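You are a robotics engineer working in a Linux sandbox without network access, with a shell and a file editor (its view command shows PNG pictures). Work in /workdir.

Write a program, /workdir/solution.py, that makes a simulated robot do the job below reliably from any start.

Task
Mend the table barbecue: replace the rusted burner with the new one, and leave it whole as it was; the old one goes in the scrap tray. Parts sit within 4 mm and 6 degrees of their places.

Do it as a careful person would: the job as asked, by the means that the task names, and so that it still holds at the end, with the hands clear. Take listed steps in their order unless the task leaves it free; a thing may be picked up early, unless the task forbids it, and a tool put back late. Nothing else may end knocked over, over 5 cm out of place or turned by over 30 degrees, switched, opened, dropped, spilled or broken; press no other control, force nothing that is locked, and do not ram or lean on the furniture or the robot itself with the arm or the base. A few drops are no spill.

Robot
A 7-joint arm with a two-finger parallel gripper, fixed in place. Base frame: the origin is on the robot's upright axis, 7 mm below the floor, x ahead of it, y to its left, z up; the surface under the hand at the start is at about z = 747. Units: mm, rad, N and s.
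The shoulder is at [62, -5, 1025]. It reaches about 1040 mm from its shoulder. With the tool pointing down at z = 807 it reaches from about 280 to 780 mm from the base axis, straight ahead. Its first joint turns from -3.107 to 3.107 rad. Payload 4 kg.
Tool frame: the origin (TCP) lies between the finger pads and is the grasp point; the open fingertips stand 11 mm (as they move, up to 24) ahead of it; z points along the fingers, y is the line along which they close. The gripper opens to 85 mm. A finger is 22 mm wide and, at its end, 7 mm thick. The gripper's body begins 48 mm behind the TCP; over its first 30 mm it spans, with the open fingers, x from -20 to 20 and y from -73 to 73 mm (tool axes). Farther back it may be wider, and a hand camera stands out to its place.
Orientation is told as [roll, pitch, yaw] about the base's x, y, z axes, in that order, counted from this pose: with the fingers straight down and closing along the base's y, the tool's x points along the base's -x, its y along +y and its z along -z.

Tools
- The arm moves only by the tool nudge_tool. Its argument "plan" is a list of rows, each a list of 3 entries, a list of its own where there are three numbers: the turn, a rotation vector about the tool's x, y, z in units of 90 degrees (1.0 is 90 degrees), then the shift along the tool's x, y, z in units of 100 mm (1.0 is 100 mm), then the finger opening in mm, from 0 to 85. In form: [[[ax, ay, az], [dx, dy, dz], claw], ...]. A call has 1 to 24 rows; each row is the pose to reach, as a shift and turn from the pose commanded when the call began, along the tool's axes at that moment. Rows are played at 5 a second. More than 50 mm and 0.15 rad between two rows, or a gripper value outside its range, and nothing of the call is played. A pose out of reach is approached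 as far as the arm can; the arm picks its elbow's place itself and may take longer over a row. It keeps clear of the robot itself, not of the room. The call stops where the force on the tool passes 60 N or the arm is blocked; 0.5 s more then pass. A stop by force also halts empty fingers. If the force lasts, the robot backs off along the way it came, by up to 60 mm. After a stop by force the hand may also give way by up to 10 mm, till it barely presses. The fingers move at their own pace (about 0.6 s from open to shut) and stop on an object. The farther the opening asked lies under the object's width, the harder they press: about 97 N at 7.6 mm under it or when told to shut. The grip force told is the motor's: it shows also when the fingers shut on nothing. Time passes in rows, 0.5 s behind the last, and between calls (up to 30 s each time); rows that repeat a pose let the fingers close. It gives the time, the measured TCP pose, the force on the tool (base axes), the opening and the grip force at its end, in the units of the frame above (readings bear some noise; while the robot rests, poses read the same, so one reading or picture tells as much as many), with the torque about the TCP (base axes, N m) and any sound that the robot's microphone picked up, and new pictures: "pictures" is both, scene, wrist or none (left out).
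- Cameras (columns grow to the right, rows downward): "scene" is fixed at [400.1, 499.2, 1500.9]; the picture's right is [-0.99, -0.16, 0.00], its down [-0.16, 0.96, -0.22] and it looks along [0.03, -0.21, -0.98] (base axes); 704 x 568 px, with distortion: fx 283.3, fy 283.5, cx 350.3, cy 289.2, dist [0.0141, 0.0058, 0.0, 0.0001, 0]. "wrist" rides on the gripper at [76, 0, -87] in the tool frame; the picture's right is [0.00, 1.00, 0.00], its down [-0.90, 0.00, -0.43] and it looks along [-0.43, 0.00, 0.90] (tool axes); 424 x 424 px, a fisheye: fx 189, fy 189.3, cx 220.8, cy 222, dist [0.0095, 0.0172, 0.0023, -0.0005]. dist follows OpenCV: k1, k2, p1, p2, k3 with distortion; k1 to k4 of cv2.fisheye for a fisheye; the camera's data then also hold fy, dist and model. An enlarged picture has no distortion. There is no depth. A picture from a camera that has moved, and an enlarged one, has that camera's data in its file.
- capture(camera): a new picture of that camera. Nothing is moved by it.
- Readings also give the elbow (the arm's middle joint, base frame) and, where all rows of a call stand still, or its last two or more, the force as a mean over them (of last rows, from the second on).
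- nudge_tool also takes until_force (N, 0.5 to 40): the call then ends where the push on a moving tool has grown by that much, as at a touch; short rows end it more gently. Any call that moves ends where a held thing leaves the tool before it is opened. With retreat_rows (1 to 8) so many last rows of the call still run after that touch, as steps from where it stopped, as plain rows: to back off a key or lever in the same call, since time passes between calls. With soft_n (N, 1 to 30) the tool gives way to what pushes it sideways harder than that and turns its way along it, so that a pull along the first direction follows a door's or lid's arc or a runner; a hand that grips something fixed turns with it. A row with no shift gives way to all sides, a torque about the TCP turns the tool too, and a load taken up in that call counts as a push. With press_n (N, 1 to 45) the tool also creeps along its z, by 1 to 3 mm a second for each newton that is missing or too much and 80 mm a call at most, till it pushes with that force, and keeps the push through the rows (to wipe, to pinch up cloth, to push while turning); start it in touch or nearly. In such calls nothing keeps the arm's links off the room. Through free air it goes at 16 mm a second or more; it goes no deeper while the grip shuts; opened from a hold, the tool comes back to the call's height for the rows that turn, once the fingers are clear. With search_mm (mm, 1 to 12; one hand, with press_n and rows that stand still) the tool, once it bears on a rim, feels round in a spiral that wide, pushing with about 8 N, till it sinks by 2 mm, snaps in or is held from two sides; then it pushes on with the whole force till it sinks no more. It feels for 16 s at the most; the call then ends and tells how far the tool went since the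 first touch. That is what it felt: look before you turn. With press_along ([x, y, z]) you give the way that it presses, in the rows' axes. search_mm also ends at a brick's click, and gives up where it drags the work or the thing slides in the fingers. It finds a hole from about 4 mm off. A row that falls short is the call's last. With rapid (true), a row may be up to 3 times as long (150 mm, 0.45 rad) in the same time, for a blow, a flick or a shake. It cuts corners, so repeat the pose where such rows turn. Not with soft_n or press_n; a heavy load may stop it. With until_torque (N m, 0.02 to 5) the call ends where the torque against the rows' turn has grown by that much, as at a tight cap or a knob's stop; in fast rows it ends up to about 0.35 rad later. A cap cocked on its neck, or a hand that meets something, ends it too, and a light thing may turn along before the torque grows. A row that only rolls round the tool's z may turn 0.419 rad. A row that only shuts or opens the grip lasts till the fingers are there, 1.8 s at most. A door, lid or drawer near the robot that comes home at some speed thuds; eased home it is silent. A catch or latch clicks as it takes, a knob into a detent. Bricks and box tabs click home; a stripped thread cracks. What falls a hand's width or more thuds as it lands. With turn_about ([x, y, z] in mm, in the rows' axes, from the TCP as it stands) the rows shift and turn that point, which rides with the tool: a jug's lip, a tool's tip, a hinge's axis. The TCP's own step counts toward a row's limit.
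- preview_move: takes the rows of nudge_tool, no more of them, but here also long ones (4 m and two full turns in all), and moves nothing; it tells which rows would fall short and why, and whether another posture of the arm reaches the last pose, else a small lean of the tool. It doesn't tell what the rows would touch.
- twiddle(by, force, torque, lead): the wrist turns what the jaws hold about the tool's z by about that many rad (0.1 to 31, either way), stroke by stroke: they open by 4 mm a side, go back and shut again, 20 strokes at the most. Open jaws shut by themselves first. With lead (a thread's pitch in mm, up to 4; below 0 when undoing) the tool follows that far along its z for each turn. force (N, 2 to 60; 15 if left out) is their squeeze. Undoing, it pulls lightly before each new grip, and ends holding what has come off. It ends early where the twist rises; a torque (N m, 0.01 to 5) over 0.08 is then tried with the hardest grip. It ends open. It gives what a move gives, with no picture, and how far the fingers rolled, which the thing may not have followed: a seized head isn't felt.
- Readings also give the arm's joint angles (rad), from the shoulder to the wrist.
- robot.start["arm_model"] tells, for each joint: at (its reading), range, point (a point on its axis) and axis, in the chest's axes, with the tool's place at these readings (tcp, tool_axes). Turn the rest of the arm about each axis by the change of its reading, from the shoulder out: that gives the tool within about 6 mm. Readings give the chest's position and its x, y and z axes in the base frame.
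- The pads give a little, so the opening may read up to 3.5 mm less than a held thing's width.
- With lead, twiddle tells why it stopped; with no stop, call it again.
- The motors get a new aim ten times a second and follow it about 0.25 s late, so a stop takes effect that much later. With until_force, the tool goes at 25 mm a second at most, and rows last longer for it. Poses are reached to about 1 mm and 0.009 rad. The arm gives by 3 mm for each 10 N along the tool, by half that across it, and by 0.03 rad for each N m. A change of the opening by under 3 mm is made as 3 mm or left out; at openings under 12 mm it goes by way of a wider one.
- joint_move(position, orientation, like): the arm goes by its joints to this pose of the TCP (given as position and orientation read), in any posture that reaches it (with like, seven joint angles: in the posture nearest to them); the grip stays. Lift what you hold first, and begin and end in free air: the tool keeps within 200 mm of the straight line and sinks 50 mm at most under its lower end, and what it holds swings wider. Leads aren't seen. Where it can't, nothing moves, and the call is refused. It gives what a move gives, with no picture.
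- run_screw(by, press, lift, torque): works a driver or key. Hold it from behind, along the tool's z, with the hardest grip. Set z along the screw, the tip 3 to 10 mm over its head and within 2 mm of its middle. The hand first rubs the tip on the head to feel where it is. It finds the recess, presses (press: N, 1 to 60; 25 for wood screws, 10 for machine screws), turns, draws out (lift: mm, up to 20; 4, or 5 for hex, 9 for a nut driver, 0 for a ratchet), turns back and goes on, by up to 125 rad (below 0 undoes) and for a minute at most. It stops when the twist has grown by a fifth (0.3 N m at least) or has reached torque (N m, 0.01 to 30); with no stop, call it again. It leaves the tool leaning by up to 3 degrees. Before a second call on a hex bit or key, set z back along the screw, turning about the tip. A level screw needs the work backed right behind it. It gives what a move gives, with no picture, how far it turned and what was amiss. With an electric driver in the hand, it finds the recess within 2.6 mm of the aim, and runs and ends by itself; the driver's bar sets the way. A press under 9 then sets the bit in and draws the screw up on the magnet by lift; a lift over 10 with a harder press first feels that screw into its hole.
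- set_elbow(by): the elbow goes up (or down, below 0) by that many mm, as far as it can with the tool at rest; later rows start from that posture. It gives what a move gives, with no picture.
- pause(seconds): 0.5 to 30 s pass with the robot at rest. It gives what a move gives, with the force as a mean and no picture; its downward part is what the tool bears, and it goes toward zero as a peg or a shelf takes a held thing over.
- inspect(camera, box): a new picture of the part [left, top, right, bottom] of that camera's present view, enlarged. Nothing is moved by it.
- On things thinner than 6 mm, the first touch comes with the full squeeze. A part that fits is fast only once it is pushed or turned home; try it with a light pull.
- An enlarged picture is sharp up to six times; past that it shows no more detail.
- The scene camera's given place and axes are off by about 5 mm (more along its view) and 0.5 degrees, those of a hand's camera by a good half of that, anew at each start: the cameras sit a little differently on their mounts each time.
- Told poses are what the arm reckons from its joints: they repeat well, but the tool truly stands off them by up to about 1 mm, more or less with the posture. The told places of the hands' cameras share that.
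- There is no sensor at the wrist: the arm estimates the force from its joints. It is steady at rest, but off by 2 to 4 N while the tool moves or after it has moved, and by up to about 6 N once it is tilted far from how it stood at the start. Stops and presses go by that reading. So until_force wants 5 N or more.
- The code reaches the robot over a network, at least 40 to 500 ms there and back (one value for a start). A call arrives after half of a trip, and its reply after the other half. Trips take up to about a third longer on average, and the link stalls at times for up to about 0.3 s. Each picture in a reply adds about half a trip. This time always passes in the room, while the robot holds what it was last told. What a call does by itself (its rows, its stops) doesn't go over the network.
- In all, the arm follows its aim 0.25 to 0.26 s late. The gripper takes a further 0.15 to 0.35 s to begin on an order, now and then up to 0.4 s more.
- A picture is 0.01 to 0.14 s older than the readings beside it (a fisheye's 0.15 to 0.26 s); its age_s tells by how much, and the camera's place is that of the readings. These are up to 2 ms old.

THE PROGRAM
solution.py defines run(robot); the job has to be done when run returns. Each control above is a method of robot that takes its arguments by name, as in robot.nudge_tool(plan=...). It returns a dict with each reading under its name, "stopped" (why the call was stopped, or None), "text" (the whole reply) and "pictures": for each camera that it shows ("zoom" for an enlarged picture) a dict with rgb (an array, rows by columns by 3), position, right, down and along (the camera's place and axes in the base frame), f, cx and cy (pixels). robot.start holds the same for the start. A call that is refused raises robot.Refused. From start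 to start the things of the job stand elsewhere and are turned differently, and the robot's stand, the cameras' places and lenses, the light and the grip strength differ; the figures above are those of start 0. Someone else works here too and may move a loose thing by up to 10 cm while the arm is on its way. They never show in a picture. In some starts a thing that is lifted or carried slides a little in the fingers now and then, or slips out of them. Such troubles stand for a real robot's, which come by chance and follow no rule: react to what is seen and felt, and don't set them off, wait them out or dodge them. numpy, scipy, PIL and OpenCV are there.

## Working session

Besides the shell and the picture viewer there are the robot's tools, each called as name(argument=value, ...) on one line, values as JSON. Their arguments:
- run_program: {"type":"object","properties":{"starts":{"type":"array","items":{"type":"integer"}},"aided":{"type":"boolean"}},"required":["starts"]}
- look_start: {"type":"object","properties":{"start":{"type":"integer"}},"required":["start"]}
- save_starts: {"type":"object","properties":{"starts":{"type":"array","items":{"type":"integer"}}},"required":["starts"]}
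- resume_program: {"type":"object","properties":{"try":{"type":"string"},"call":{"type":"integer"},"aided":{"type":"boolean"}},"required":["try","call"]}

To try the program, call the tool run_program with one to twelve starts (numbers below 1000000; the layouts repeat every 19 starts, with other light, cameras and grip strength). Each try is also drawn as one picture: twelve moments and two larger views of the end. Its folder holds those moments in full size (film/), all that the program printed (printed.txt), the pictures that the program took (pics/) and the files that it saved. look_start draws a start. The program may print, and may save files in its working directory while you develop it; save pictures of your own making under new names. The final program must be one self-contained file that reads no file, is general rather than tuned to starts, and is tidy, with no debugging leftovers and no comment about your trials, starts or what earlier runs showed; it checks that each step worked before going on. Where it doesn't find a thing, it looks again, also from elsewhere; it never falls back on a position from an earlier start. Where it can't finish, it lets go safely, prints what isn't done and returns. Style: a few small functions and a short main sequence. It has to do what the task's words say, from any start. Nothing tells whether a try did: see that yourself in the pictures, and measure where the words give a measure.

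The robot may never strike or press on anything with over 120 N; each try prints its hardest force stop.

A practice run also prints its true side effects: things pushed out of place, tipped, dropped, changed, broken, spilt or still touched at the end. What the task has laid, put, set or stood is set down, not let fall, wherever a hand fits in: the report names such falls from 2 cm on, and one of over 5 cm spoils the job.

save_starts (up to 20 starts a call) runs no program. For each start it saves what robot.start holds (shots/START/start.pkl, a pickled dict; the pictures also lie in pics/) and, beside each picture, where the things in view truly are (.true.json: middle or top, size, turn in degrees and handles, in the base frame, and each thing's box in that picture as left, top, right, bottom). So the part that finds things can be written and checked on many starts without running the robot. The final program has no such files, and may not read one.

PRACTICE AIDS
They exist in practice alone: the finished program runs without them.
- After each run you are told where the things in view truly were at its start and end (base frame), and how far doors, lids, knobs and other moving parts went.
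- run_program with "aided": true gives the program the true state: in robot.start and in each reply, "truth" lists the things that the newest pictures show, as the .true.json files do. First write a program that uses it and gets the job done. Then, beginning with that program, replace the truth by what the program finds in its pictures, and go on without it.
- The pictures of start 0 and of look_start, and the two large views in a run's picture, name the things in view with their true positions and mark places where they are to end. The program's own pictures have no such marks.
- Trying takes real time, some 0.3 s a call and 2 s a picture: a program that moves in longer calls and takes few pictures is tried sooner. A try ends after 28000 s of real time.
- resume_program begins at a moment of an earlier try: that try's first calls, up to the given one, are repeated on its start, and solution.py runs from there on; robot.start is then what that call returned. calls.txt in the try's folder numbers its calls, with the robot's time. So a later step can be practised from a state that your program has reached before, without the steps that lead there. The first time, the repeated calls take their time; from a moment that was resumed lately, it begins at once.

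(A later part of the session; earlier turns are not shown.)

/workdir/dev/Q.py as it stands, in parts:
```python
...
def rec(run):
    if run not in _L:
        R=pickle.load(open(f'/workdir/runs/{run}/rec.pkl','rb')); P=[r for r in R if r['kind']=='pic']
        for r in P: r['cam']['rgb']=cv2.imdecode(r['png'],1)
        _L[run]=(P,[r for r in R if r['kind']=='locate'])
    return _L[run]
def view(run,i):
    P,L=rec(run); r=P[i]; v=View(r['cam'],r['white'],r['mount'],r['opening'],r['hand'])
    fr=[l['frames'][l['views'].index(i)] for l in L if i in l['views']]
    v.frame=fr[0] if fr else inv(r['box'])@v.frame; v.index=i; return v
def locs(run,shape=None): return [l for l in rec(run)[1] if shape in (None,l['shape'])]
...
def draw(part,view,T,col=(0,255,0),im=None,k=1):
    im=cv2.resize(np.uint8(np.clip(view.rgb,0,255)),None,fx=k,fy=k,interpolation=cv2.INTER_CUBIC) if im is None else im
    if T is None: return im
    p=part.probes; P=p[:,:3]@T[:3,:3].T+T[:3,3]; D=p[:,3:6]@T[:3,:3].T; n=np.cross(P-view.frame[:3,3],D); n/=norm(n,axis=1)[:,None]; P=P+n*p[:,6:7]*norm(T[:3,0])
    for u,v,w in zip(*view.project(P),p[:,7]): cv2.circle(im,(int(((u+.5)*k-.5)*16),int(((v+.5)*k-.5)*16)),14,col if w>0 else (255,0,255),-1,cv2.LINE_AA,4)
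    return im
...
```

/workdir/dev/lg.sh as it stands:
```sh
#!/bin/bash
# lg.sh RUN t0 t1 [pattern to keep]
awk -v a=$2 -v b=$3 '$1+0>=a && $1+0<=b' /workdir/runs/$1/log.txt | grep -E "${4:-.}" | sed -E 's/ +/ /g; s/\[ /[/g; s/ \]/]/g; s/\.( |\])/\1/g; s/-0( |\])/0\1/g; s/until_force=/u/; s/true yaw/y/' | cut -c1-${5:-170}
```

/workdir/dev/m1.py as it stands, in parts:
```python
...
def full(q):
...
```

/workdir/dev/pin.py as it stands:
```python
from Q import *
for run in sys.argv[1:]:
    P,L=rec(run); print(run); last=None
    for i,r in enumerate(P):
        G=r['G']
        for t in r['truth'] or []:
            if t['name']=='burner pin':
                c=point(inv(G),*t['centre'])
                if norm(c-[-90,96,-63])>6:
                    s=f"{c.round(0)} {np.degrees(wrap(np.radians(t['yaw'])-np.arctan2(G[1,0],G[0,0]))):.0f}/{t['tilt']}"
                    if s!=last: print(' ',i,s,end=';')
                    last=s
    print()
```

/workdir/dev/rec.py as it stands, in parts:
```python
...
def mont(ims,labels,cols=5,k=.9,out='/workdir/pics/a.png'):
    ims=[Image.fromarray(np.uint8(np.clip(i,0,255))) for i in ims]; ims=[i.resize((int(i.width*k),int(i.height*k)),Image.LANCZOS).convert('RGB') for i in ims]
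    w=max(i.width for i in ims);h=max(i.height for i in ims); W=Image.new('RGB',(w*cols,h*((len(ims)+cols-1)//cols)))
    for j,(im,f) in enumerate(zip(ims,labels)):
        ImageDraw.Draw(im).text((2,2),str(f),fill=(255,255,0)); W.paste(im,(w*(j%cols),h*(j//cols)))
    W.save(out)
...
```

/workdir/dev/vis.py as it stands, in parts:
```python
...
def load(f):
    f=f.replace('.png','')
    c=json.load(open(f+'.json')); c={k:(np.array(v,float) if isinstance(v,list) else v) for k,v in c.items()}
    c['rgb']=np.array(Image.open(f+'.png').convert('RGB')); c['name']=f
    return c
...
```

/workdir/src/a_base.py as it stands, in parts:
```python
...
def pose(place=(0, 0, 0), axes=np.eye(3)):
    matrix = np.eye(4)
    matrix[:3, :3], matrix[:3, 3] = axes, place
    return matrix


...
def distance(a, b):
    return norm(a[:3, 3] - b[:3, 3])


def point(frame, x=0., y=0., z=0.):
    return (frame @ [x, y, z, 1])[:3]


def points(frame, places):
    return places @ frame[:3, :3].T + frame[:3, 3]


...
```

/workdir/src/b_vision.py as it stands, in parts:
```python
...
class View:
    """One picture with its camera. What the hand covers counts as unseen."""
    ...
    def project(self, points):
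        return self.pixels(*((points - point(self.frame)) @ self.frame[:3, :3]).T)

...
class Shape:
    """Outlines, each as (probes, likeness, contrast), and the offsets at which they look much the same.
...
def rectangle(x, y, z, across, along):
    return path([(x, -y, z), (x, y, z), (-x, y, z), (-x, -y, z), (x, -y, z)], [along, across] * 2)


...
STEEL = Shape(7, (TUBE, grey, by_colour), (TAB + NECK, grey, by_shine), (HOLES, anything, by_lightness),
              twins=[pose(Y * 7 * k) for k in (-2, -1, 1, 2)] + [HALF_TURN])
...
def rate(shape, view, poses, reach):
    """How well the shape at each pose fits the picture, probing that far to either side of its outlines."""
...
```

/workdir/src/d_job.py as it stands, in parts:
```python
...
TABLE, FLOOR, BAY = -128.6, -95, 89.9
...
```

```bash
cd /workdir; bash dev/lg.sh 032_start32 325 395 | grep -v "o 8[45]" | cut -c1-135 | head -40; echo; bash dev/lg.sh 032_start20 405 411 | cut -c1-150|tail -4; echo;  bash dev/lg.sh 032_start41 220 250 | grep -v "o 8[45]" | cut -c1-135 | tail -9; python3 dev/pin.py 032_start20 032_start24 032_start37| cut -c1-400
```

```text
 325.3 > [90 73.7 -20.8 45 0.1 -0.5] F [0 4 -1] M [-0.5 0.1 0] o 12.8 u5 
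 325.3 DROP pin [90 94 -37]
 326.6 > [90.1 73.6 -20.8 45 0.1 -0.5] F [0 4 -1] M [-0.4 0.1 0] o 29.2 
 327.6 > [90.2 73 1.1 45 0.1 -0.5] F [0 4 -1] M [-0.4 0.2 0.1] o 29.2 
 329.1 > [90.1 73.2 1.1 45 0.3 0] F [0 4 0] M [-0.3 0.1 0] o 4.8 
 329.1 MISHAP fit_pin : dropped
 332.1 > [90.1 73.2 1 45 0.3 0] F [0 4 0] M [-0.4 0.1 0] o 21.5 
 332.1 STEP fit_pin 2
 333.9 > [89.6 73.6 129.8 45 0.3 -0.1] F [-1 3 -3] M [0 0 -0.2] o 21.5 
 339.3 > [154.5 26.5 129.7 -0.1 -0.1 0] F [1 2 1] M [-0.2 0 0] o 21.5 
 339.3 swing [1.04, 0.78, -0.03, 0.91, 0.02, 1.45, -0.19] like [1.06, 0.78, 0.0, 0.92, -0.0, 1.45, -0.18]
 341.2 > [155.7 27.1 62.8 0.1 0.2 -0.1] F [-1 2 1] M [-0.1 -0.1 0] o 21.5 
 345.2 PEG [34, 35] 3000 0.31 [75.9 117.5 -88.2 0.6 0 29.1] ERR [-8.7 -1.3 -32.7] y -13.1 tilt 55 0.2s
 345.2 PEG [34, 35] 20000 0.31 [75.7 117.5 -88.3 0.1 0 29.5] ERR [-8.7 -1.3 -32.7] y -13.1 tilt 55 0.2s
 345.2 PEG [34, 35] 30000 0.31 [75.7 117.4 -88.3 0.1 0 29.5] ERR [-8.8 -1.3 -32.8] y -13.1 tilt 55 0.2s
 345.2 PEG [34, 35] 20000 0.50 [86.9 115.2 -51.1 38.3 -1 -2.9] ERR [-2.3 -2.8 -1.2] y -13.1 tilt 55 0.2s
 345.2 PEG [34, 35] 1500 0.26 [74.6 117.4 -88 0 0 11.5] ERR [-12.5 -2.3 -32.4] y -13.1 tilt 55 0.1s
 348.1 > [85.3 26.8 61.9 0.1 0.2 0] F [1 2 -1] M [-0.3 0 0] o 21.5 
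 349.7 > [85.3 26.7 130.4 0.1 0.2 0] F [0 3 -1] M [-0.4 -0.1 0] o 21.5 
 354.3 > [85.7 91.5 129.5 38.4 -1.2 -2.8] F [1 3 -1] M [-0.3 0.1 0] o 21.5 
 354.3 swing [0.77, 0.74, -0.85, 1.5, 1.29, 0.84, -1.29] like [0.73, 0.73, -0.91, 1.52, 1.3, 0.88, -1.3]
 356.2 > [85 92.1 63.2 38.4 -0.7 -2.8] F [0 2 -2] M [-0.1 0.2 0] o 21.5 
 360.0 > [85.6 91.2 -22.3 38.2 -0.9 -2.9] F [0 4 0] M [-0.4 0.2 0.2] o 21.5 u10 
 361.6 > [86.2 93.5 -23.5 38.2 -0.7 -2.8] F [2 2 0] M [-0.3 0.2 0.2] o 21.5 STOP u6 
 361.6 MISHAP fit_pin : something is in the way to the pin
 363.3 STEP fit_pin 3
 365.2 > [84.8 92.8 130.2 38.2 -0.8 -3] F [0 3 -1] M [-0.3 0.1 0.1] o 21.5 
 369.8 > [152.1 52.4 130.6 -0.1 0 -0.1] F [-1 4 0] M [-0.4 -0.2 0.1] o 21.5 
 369.8 swing [1.05, 0.85, -0.0, 0.76, 0.0, 1.53, -0.18] like [1.05, 0.85, 0.0, 0.77, -0.0, 1.52, -0.18]
 371.6 > [152.5 52.1 88.3 -0.1 0 -0.1] F [-1 2 -1] M [-0.3 -0.2 0] o 21.5 
 375.7 PEG [36, 37] 3000 0.48 [86.9 112.8 -53.8 41.8 -0.7 -4.3] ERR [-2.6 -4.8 -4.2] y -13.1 tilt 55 0.2s
 375.7 PEG [36, 37] 20000 0.46 [86.9 112.9 -53.7 39.4 -0.8 -3.5] ERR [-2.5 -4.9 -3.8] y -13.1 tilt 55 0.2s
 375.7 PEG [36, 37] 30000 0.46 [86.8 112.9 -53.8 39.3 -0.8 -3.5] ERR [-2.5 -4.9 -4] y -13.1 tilt 55 0.3s
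 375.7 PEG [36, 37] 20000 0.51 [87.1 112.9 -52.3 47.5 -0.3 -6.6] ERR [-2.7 -4 -3.4] y -13.1 tilt 55 0.2s
 375.7 PEG [36, 37] 1500 0.20 [77.7 113.9 -88 0 0 7.2] ERR [-10.1 -6 -32.4] y -13.1 tilt 55 0.1s
 378.5 > [82.2 51.2 88.5 0.2 0.1 0] F [0 1 0] M [-0.1 0 0] o 22.8 
 379.8 > [82.5 51.4 130.1 0.3 0.1 0] F [1 3 -1] M [-0.4 0 -0.1] o 22.8 
 384.9 > [85.6 87.5 129.8 42 -0.7 -4.2] F [2 3 0] M [-0.3 0.5 0.3] o 22.8 
 384.9 swing [0.76, 0.73, -0.86, 1.58, 1.43, 0.83, -1.47] like [0.72, 0.72, -0.92, 1.6, 1.44, 0.86, -1.47]
 386.9 > [84.7 86 61.1 41.6 -0.5 -4.3] F [-1 4 -2] M [-0.3 -0.1 0] o 22.8 

 406.8 > [-275.9 -96.3 -85.7 29.6 1.9 -62] F [0 0 0] M [0.1 -0.3 -0.1] o 14.0 
 410.2 > [-285.1 -100.2 -84.6 20.1 -10.4 13.6] F [0 -1 0] M [0.3 -0.2 -0.1] o 5.2 STOP u12 stopped in row 13: the held thing left the tool; the comman
 410.2 STOP stopped in row 13: the held thing left the tool; the command
 410.2 MISHAP fit_pin : the part slipped out

 234.9 RUST [26, 27] 20000 0.44 [436.3 -23.9 -123.3 -1 -0.1 14] ERR [0.7 1.3 -8] y -165.4 tilt 180 0.3s
 234.9 RUST [26, 27] 30000 0.44 [436.3 -23.9 -123.3 -1 -0.1 14] ERR [0.7 1.3 -8.1] y -165.4 tilt 180 0.4s
 234.9 RUST [26, 27] 20000 0.48 [436.3 -24 -124.4 -0.6 -0.1 14] ERR [0.7 1.2 -9.1] y -165.4 tilt 180 0.3s
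 234.9 RUST [26, 27] 1500 0.46 [437 -26.5 -119.1 0 0 13.7] ERR [1.4 -1.4 -3.9] y -165.4 tilt 180 0.1s
 237.8 > [401.9 -89.3 62.1 -0.1 -0.3 -0.2] F [-1 2 -1] M [-0.1 0 0] o 32.6 
 239.9 > [446.8 -65.1 61.9 -0.3 0.2 14] F [-1 0 0] M [0 -0.2 0] o 32.6 
 246.6 > [447.2 -65.8 -71.9 0.1 -0.3 13.7] F [-3 0 1] M [0 -0.3 0] o 32.6 STOP u10 
 246.6 MISHAP scrap : something is in the way to the rusted burner
 248.2 STEP scrap 3
032_start20
  16 [ 90.  96. -63.] -0/0;  17 [-305. -107. -122.] 160/90;  38 [-280.  -91. -122.] -67/90;  40 [-281. -101. -122.] -4/90;  42 [-276. -106. -122.] 49/90;  44 [-315.  -93. -122.] -179/90;  46 [ 91.  94. -34.] -10/0;  47 [ 89.  97. -63.] -9/0;
032_start24
  13 [ 90.  96. -63.] -0/0;  14 [-365.  -36. -122.] 114/90;  50 [-326.  -60. -122.] 113/90;  52 [-309.  -92. -122.] -178/90;  54 [ 91.  94. -34.] -63/2;  55 [ 90.  96. -63.] -65/0;
032_start37
  13 [ 90.  96. -63.] 0/0;  17 [ 42.  49. -88.] 177/90;  40 [-311.  -93. -122.] 0/90;  42 [ 90.  96. -36.] 136/1;  43 [ 90.  96. -63.] 134/0;  52 [ 95.  90. -63.] 122/0;  53 [ 95.  98. -63.] 123/0;
```

```bash
cd /workdir/dev; python3 - <<'E'
from Q import *
GT={n:G for n,G in pickle.load(open('/workdir/dev/gt.pkl','rb')).items()}
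ims=[];L=[]
for n in (0,2,4,6,7,9,10,13,14,16,17,18):
    st=pickle.load(open(f'/workdir/shots/{n}/start.pkl','rb')); v=View(st['pictures']['scene'])
    xs,ys=np.meshgrid(np.arange(-600,700,3.),np.arange(500,-500,-3.)); P=points(GT[n],np.c_[xs.ravel(),ys.ravel(),np.full(xs.size,TABLE)])
    u,w=v.project(P); im=cv2.remap(np.uint8(v.rgb),u.reshape(xs.shape),w.reshape(xs.shape),cv2.INTER_LINEAR)
    f=lambda x,y:(int((x+600)/3),int((500-y)/3))
    cv2.rectangle(im,f(-182,137),f(182,-137),(0,255,0),1); cv2.circle(im,f(-310,-105),3,(255,0,255),-1); cv2.line(im,f(-600,-250),f(700,-250),(255,255,0),1)
    ims.append(im); L.append(str(n))
mont(ims,L,4,1)
E
```

```text
(no output)
```

View /workdir/pics/a.png

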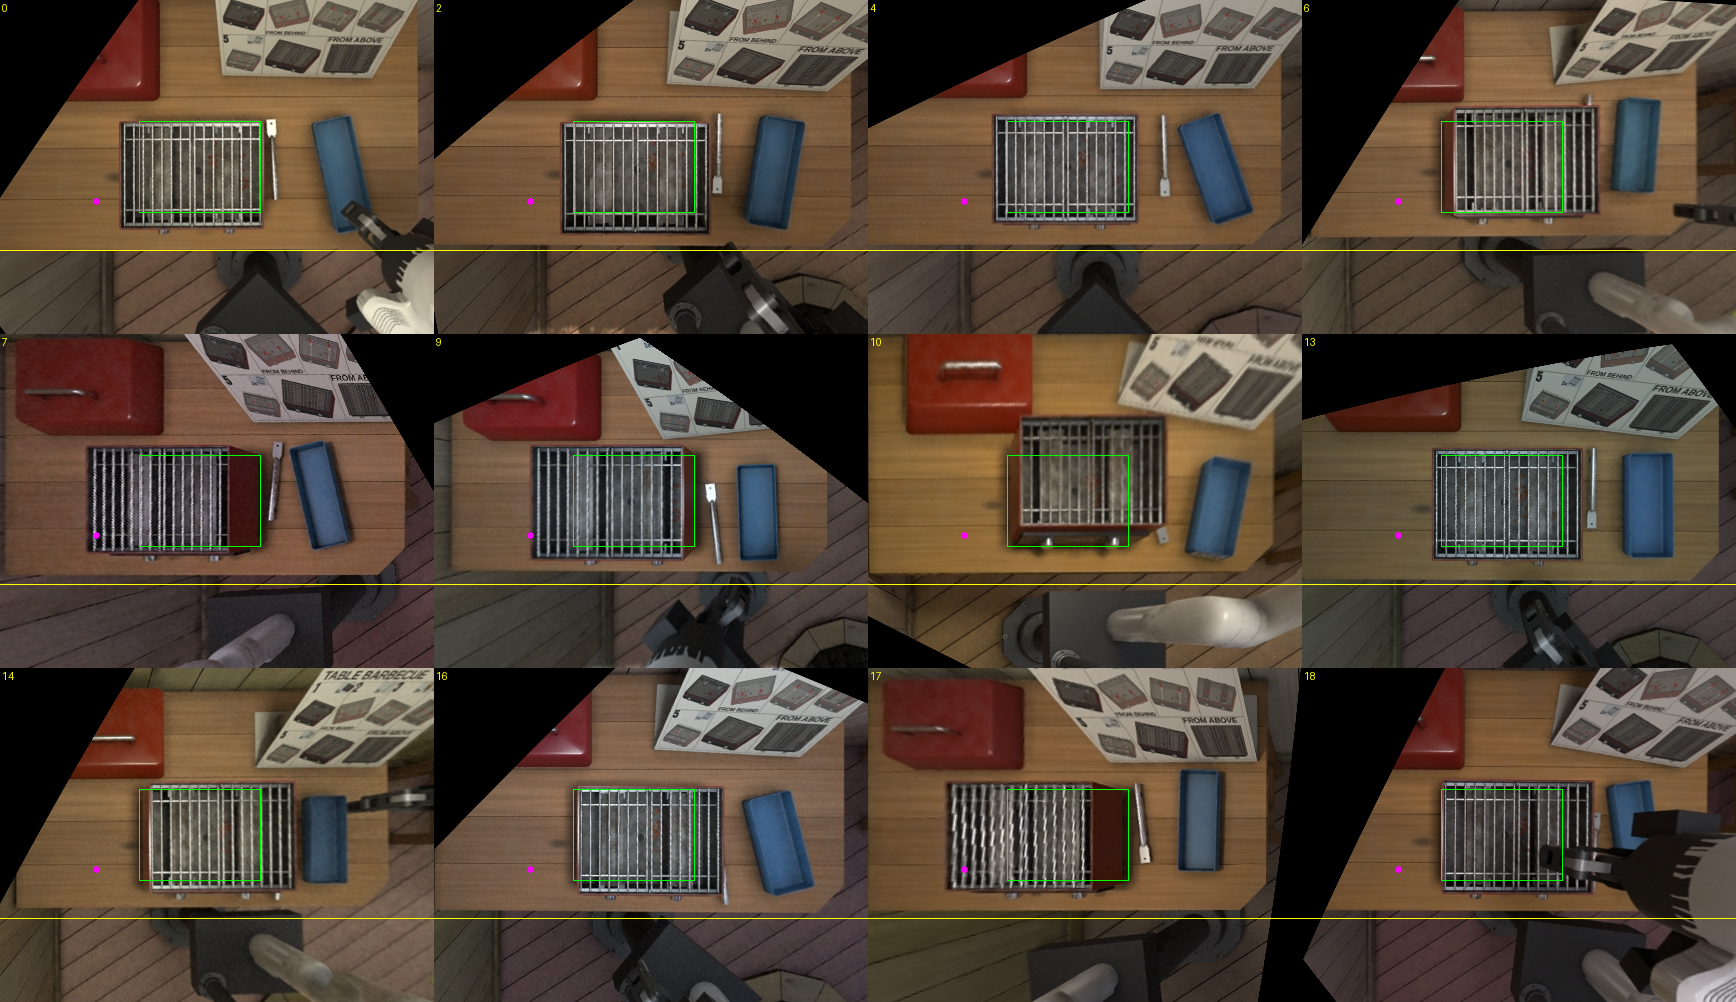

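```bash
cd /workdir/dev; cat > sc.py <<'E'
from Q import *
import collections
out=collections.defaultdict(list)
for d in sorted(glob.glob('/workdir/runs/*/rec.pkl')):
    run=d.split('/')[-2]
    if int(run[:3])<int(sys.argv[1]): continue
    best={}
    for l in [r for r in pickle.load(open(d,'rb')) if r['kind']=='locate']:
        k=(l['shape'],tuple(l['views']))
        if k not in best or l['score']>best[k]['score']: best[k]=l
    for (sh,vs),l in best.items():
        c=point(l['at']); good=l['true'] is None or not l['true'] or min(norm(t[0]-c) for t in l['true'])<18
        out[sh,len(vs),'left' if c[0]<-182 else 'stack' if c[0]<0 else 'table' if c[0]>182 else 'bay',good].append((l['score'],run))
for k,v in sorted(out.items()):
    v.sort(); print(*k,len(v),[f'{q:.2f}' for q,_ in (v[:4] if k[3] else v[::-1][:4])],v[0 if k[3] else -1][1],'med %.2f'%v[len(v)//2][0])
E
python3 sc.py 27
```

```text
BOWL 1 table False 30 ['0.92', '0.92', '0.91', '0.91'] 029_start30 med 0.88
BOWL 1 table True 51 ['0.59', '0.63', '0.66', '0.67'] 029_start34 med 0.86
FIREBOX 1 table True 22 ['0.62', '0.70', '0.80', '0.81'] 027_start10 med 0.88
GRID 1 bay False 2 ['0.45', '0.36'] 027_start10 med 0.45
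GRID 1 bay True 91 ['0.32', '0.35', '0.35', '0.35'] 032_start20 med 0.45
GRID 1 stack True 41 ['0.32', '0.33', '0.34', '0.35'] 032_start20 med 0.40
GRID 2 bay True 41 ['0.71', '0.71', '0.72', '0.73'] 032_start20 med 0.75
GRID 2 stack True 19 ['0.59', '0.63', '0.65', '0.65'] 032_start20 med 0.67
PADS 6 bay True 16 ['0.59', '0.64', '0.65', '0.67'] 029_start22 med 0.69
PADS 6 stack True 6 ['0.65', '0.65', '0.66', '0.68'] 029_start35 med 0.68
PEG 2 bay False 1 ['0.15'] 032_start23 med 0.15
PEG 2 bay True 5 ['0.50', '0.50', '0.50', '0.51'] 032_start32 med 0.50
PEG 2 left True 37 ['0.38', '0.51', '0.59', '0.68'] 032_start24 med 0.71
PEG 2 stack False 11 ['0.32', '0.32', '0.31', '0.31'] 032_start24 med 0.31
PEG 2 stack True 1 ['0.05'] 032_start23 med 0.05
RIM 1 table True 22 ['0.29', '0.33', '0.34', '0.34'] 032_start32 med 0.39
RIM 6 table True 22 ['0.22', '0.23', '0.24', '0.26'] 029_start31 med 0.29
ROOF 1 bay True 80 ['0.10', '0.16', '0.17', '0.18'] 032_start37 med 0.23
ROOF 1 stack True 40 ['0.15', '0.17', '0.17', '0.17'] 029_start26 med 0.19
ROOF 2 bay False 1 ['0.22'] 032_start37 med 0.22
ROOF 2 bay True 46 ['0.24', '0.24', '0.25', '0.25'] 032_start37 med 0.40
ROOF 2 stack True 18 ['0.29', '0.29', '0.29', '0.30'] 029_start35 med 0.34
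RUST 1 bay True 23 ['0.26', '0.39', '0.43', '0.45'] 032_start37 med 0.51
RUST 1 table True 21 ['0.39', '0.49', '0.53', '0.54'] 032_start37 med 0.61
RUST 2 bay True 23 ['0.45', '0.49', '0.49', '0.50'] 027_start18 med 0.54
RUST 2 table True 30 ['0.40', '0.44', '0.45', '0.46'] 027_start18 med 0.55
STEEL 1 bay True 54 ['0.41', '0.41', '0.43', '0.44'] 029_start26 med 0.50
STEEL 1 table True 30 ['0.25', '0.26', '0.31', '0.38'] 029_start34 med 0.57
STEEL 2 bay False 21 ['0.23', '0.23', '0.23', '0.23'] 032_start23 med 0.18
STEEL 2 bay True 33 ['0.16', '0.16', '0.16', '0.16'] 032_start23 med 0.26
STEEL 2 stack False 9 ['0.23', '0.22', '0.22', '0.22'] 032_start23 med 0.22
STEEL 2 table False 18 ['0.19', '0.19', '0.19', '0.18'] 032_start23 med 0.13
STEEL 2 table True 61 ['0.35', '0.36', '0.38', '0.39'] 029_start22 med 0.47
```

```bash
cd /workdir/dev; python3 - <<'E'
from Q import *
ims=[];Ls=[]
for d in sorted(glob.glob('/workdir/runs/0[23]*/rec.pkl')):
    run=d.split('/')[-2]
    if int(run[:3])<26: continue
    ls=[l for l in locs(run,'STEEL') if len(l['views'])==2 and distance(l['at'],pose((90,-9,-69)))<5]
    if not ls: continue
    l=ls[0]; V=[view(run,i) for i in l['views']]; W=abs(STEEL.probes[:,7]).sum()
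    parts=[[round(float(rate(Shape(1,o),v,l['at'][None],1.4)[0]*abs(o[0][:,7]).sum()/W),2) for o in STEEL.outlines] for v in V]
    print(run,round(l['score'],2),parts,(point(l['at'])-l['true'][0][0]).round(1))
    if len(ims)<8 and int(run[:3])>=29:
        for v in V: ims.append(draw(STEEL,v,l['at'])); Ls.append(run)
mont(ims,Ls,4,1)
E
```

```text
026_start0 0.36 [[0.05, 0.15, 0.15], [0.03, 0.16, 0.17]] [0.1 1.6 1.1]
026_start10 0.29 [[0.05, 0.15, 0.1], [0.03, 0.15, 0.11]] [-0.3  1.6  1. ]
026_start13 0.36 [[0.04, 0.17, 0.15], [0.03, 0.17, 0.16]] [-0.3  1.3  0.3]
027_start10 0.29 [[0.04, 0.14, 0.11], [0.02, 0.15, 0.11]] [0.2 1.4 0.6]
027_start14 0.3 [[0.04, 0.13, 0.12], [0.04, 0.15, 0.12]] [ 0.1 -0.5  0. ]
027_start17 0.29 [[0.05, 0.14, 0.11], [0.02, 0.15, 0.12]] [0.7 0.9 0.5]
027_start18 0.37 [[0.04, 0.15, 0.16], [0.04, 0.17, 0.17]] [-0.   1.7  0.2]
027_start4 0.39 [[0.04, 0.17, 0.16], [0.04, 0.18, 0.18]] [ 0.9 -0.1 -0.3]
027_start6 0.39 [[0.05, 0.16, 0.18], [0.04, 0.16, 0.2]] [ 0.  -0.   0.2]
029_start22 0.26 [[0.03, 0.12, 0.1], [0.02, 0.13, 0.11]] [0.  0.9 1.1]
029_start26 0.29 [[0.05, 0.14, 0.11], [0.02, 0.15, 0.11]] [-0.3  1.  -0. ]
029_start27 0.35 [[0.04, 0.16, 0.14], [0.03, 0.17, 0.15]] [-0.2  0.5  0.3]
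029_start28 0.32 [[0.05, 0.14, 0.14], [0.04, 0.15, 0.13]] [-0.2  0.5 -0.8]
029_start30 0.32 [[0.04, 0.15, 0.11], [0.03, 0.17, 0.15]] [-0.4 -0.1 -0.5]
029_start31 0.35 [[0.04, 0.17, 0.15], [0.03, 0.18, 0.14]] [-0.3  0.4  0.1]
029_start34 0.26 [[0.05, 0.13, 0.08], [0.04, 0.13, 0.09]] [0.5 1.1 1.1]
029_start35 0.29 [[0.04, 0.14, 0.1], [0.03, 0.15, 0.12]] [ 0.4  0.7 -0. ]
032_start20 0.28 [[0.05, 0.13, 0.11], [0.03, 0.14, 0.11]] [-0.8  1.3  0.2]
032_start23 0.12 [[0.01, 0.0, 0.09], [0.02, 0.01, 0.1]] [-38.7 -14.6   1.1]
032_start24 0.32 [[0.04, 0.15, 0.13], [0.03, 0.16, 0.13]] [-0.9  1.5  0.1]
032_start32 0.26 [[0.04, 0.14, 0.09], [0.03, 0.15, 0.08]] [-0.2  1.6  0.1]
032_start37 0.29 [[0.04, 0.14, 0.11], [0.02, 0.15, 0.11]] [-0.6  1.6 -0.2]
```

View /workdir/pics/a.png

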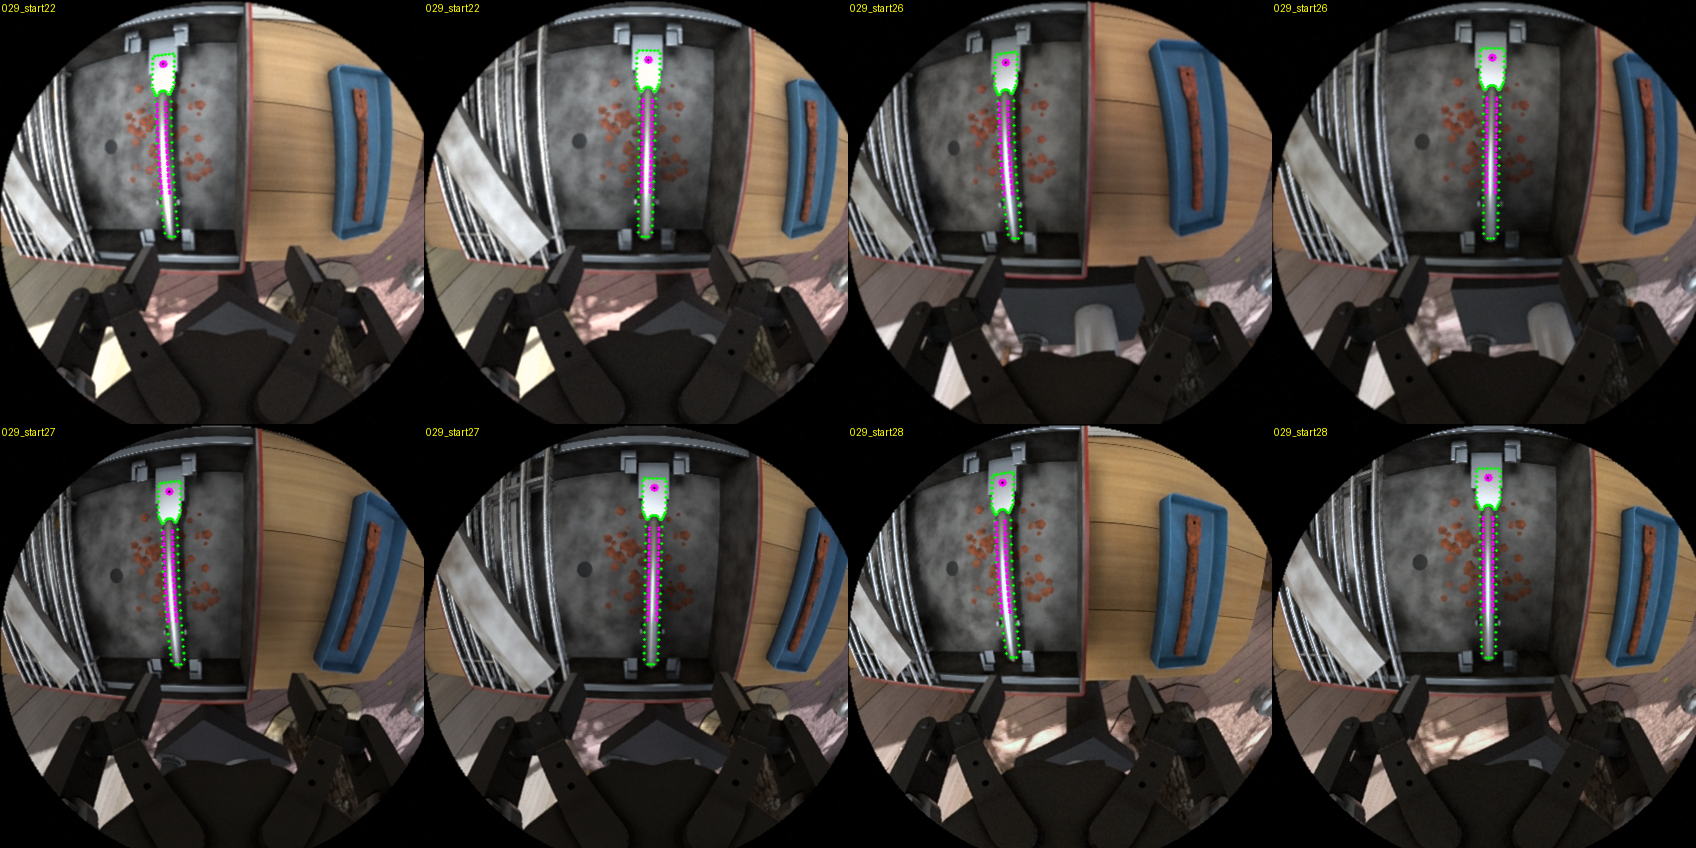

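```bash
cd /workdir/dev; cat > bias.py <<'E'
from Q import *
import collections
out=collections.defaultdict(list); OFF={'GRID':(0,0,-4.2),'ROOF':(0,0,11),'PEG':(0,-9,0)}
for d in sorted(glob.glob('/workdir/runs/*/rec.pkl')):
    run=d.split('/')[-2]
    if int(run[:3])<int(sys.argv[1]): continue
    last={}
    for l in [r for r in pickle.load(open(d,'rb')) if r['kind']=='locate']:
        k=(l['shape'],tuple(l['views']))
        if k not in last or l['score']>last[k]['score']+.04: last[k]=l
    for (sh,vs),l in last.items():
        if not l['true'] or sh=='BOWL': continue
        c=point(l['at'],*OFF.get(sh,(0,0,0))); t=min(l['true'],key=lambda t:norm(t[0]-c))
        if norm(t[0]-c)>9 or t[2] not in (0,1,2,90): continue
        out[sh,len(vs),l['step'][:4],'left' if c[0]<-182 else 'stack' if c[0]<0 else 'table' if c[0]>182 else 'bay',int(round(c[2]/25)*25)].append(c-t[0])
for k,v in sorted(out.items()):
    if len(v)>4: print(*k,len(v),np.mean(v,0).round(1),np.std(v,0).round(1),abs(np.array(v)).max(0).round(1))
E
python3 bias.py 26
```

```text
GRID 1 fit  bay -25 25 [-0.3 -0.3  0.4] [0.7 0.9 0.7] [1.7 3.8 1.5]
GRID 1 fit  bay 0 22 [-1.  -0.3  0.1] [1.3 1.  0.9] [3.8 3.9 1.9]
GRID 1 fit  bay 25 19 [ 0.  -0.3  1.1] [1.3 0.6 1.1] [3.3 1.5 2.3]
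GRID 1 fit  stack 0 17 [-0.  -0.8  0.7] [0.5 0.7 0.6] [1.2 2.6 1.6]
GRID 1 take bay -25 26 [-0.1 -0.3  0.3] [0.5 0.4 0.6] [1.1 1.1 1.2]
GRID 1 take stack 25 27 [ 0.3 -0.5  0.4] [0.9 0.7 1.3] [2.5 2.  2.4]
GRID 2 fit  bay -25 20 [0.1 0.4 1.3] [0.5 1.2 0.7] [1.2 5.  2.3]
GRID 2 fit  stack 0 18 [0.3 0.1 1. ] [0.4 0.7 0.6] [1.  1.5 2.2]
GRID 2 take bay -25 26 [-0.   0.   1.1] [0.3 0.3 0.5] [0.6 0.9 2.2]
PEG 1 fit_ left -125 7 [-0.6  1.8  0.4] [2.1 2.7 0.2] [3.8 6.  0.7]
PEG 2 fit_ left -125 46 [-2.7  0.1  0.5] [1.9 1.3 2. ] [7.  3.  7.9]
ROOF 1 fit  bay -25 22 [-0.   1.1 -1.8] [0.7 0.8 1. ] [1.6 2.5 3.8]
ROOF 1 fit  bay 0 18 [ 0.  -0.5 -1.9] [0.8 1.  1.1] [1.6 2.5 4.2]
ROOF 1 fit  bay 25 16 [-0.  -0.5 -1.5] [0.7 0.9 1. ] [1.8 2.8 3.6]
ROOF 1 fit  stack 25 19 [-0.4  0.1 -0.6] [1.4 2.3 1.2] [3.9 5.9 2.5]
ROOF 1 take bay -50 5 [ 0.3  1.6 -2.6] [0.7 0.7 0.4] [1.1 2.4 3.3]
ROOF 1 take bay -25 21 [-0.1  1.2 -1.3] [0.6 0.9 0.7] [1.4 2.7 2.6]
ROOF 1 take stack 25 25 [-0.4  1.  -1.3] [1.2 1.9 1.1] [4.  6.  2.9]
ROOF 2 fit  bay -25 17 [0.4 0.6 0.4] [0.3 0.6 0.6] [0.9 2.  1.3]
ROOF 2 fit  stack 25 19 [ 0.1 -0.1  0.3] [0.7 1.2 0.6] [1.8 3.3 1.7]
ROOF 2 take bay -25 26 [0.3 0.9 0.6] [0.3 0.6 0.5] [1.2 1.8 1.5]
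RUST 1 scra bay -75 26 [ 0.2  0.8 -0.3] [0.9 0.9 1.1] [2.3 2.  2.5]
RUST 1 scra table 25 22 [ 1.5  0.2 -0.8] [1.  2.6 1.4] [3.6 6.7 3.8]
RUST 2 scra bay -75 26 [ 0.1 -0.2 -0.1] [0.4 0.9 0.8] [1.1 2.2 1.6]
RUST 2 scra table -125 21 [ 1.3  0.7 -2.4] [1.  1.3 1.3] [3.7 2.7 5.9]
STEEL 1 fit  bay -75 21 [-0.2  0.3 -0.4] [0.8 0.8 0.5] [1.8 1.7 1.2]
STEEL 1 fit  bay -25 19 [-0.2  0.5 -0.1] [0.8 0.7 0.3] [1.8 2.3 0.6]
STEEL 1 fit  bay 25 20 [-0.1  0.4  0.1] [0.8 0.7 0.6] [2.3 1.9 1.5]
STEEL 1 fit  table -125 35 [ 1.2  0.  -0.7] [1.  1.6 0.4] [3.5 6.3 1.6]
STEEL 2 fit  bay -75 21 [-0.1  0.9  0.2] [0.4 0.7 0.5] [0.9 1.7 1.1]
STEEL 2 fit  table -125 77 [1.2 0.3 0.9] [0.7 1.  1.7] [3.1 3.5 4.5]
```

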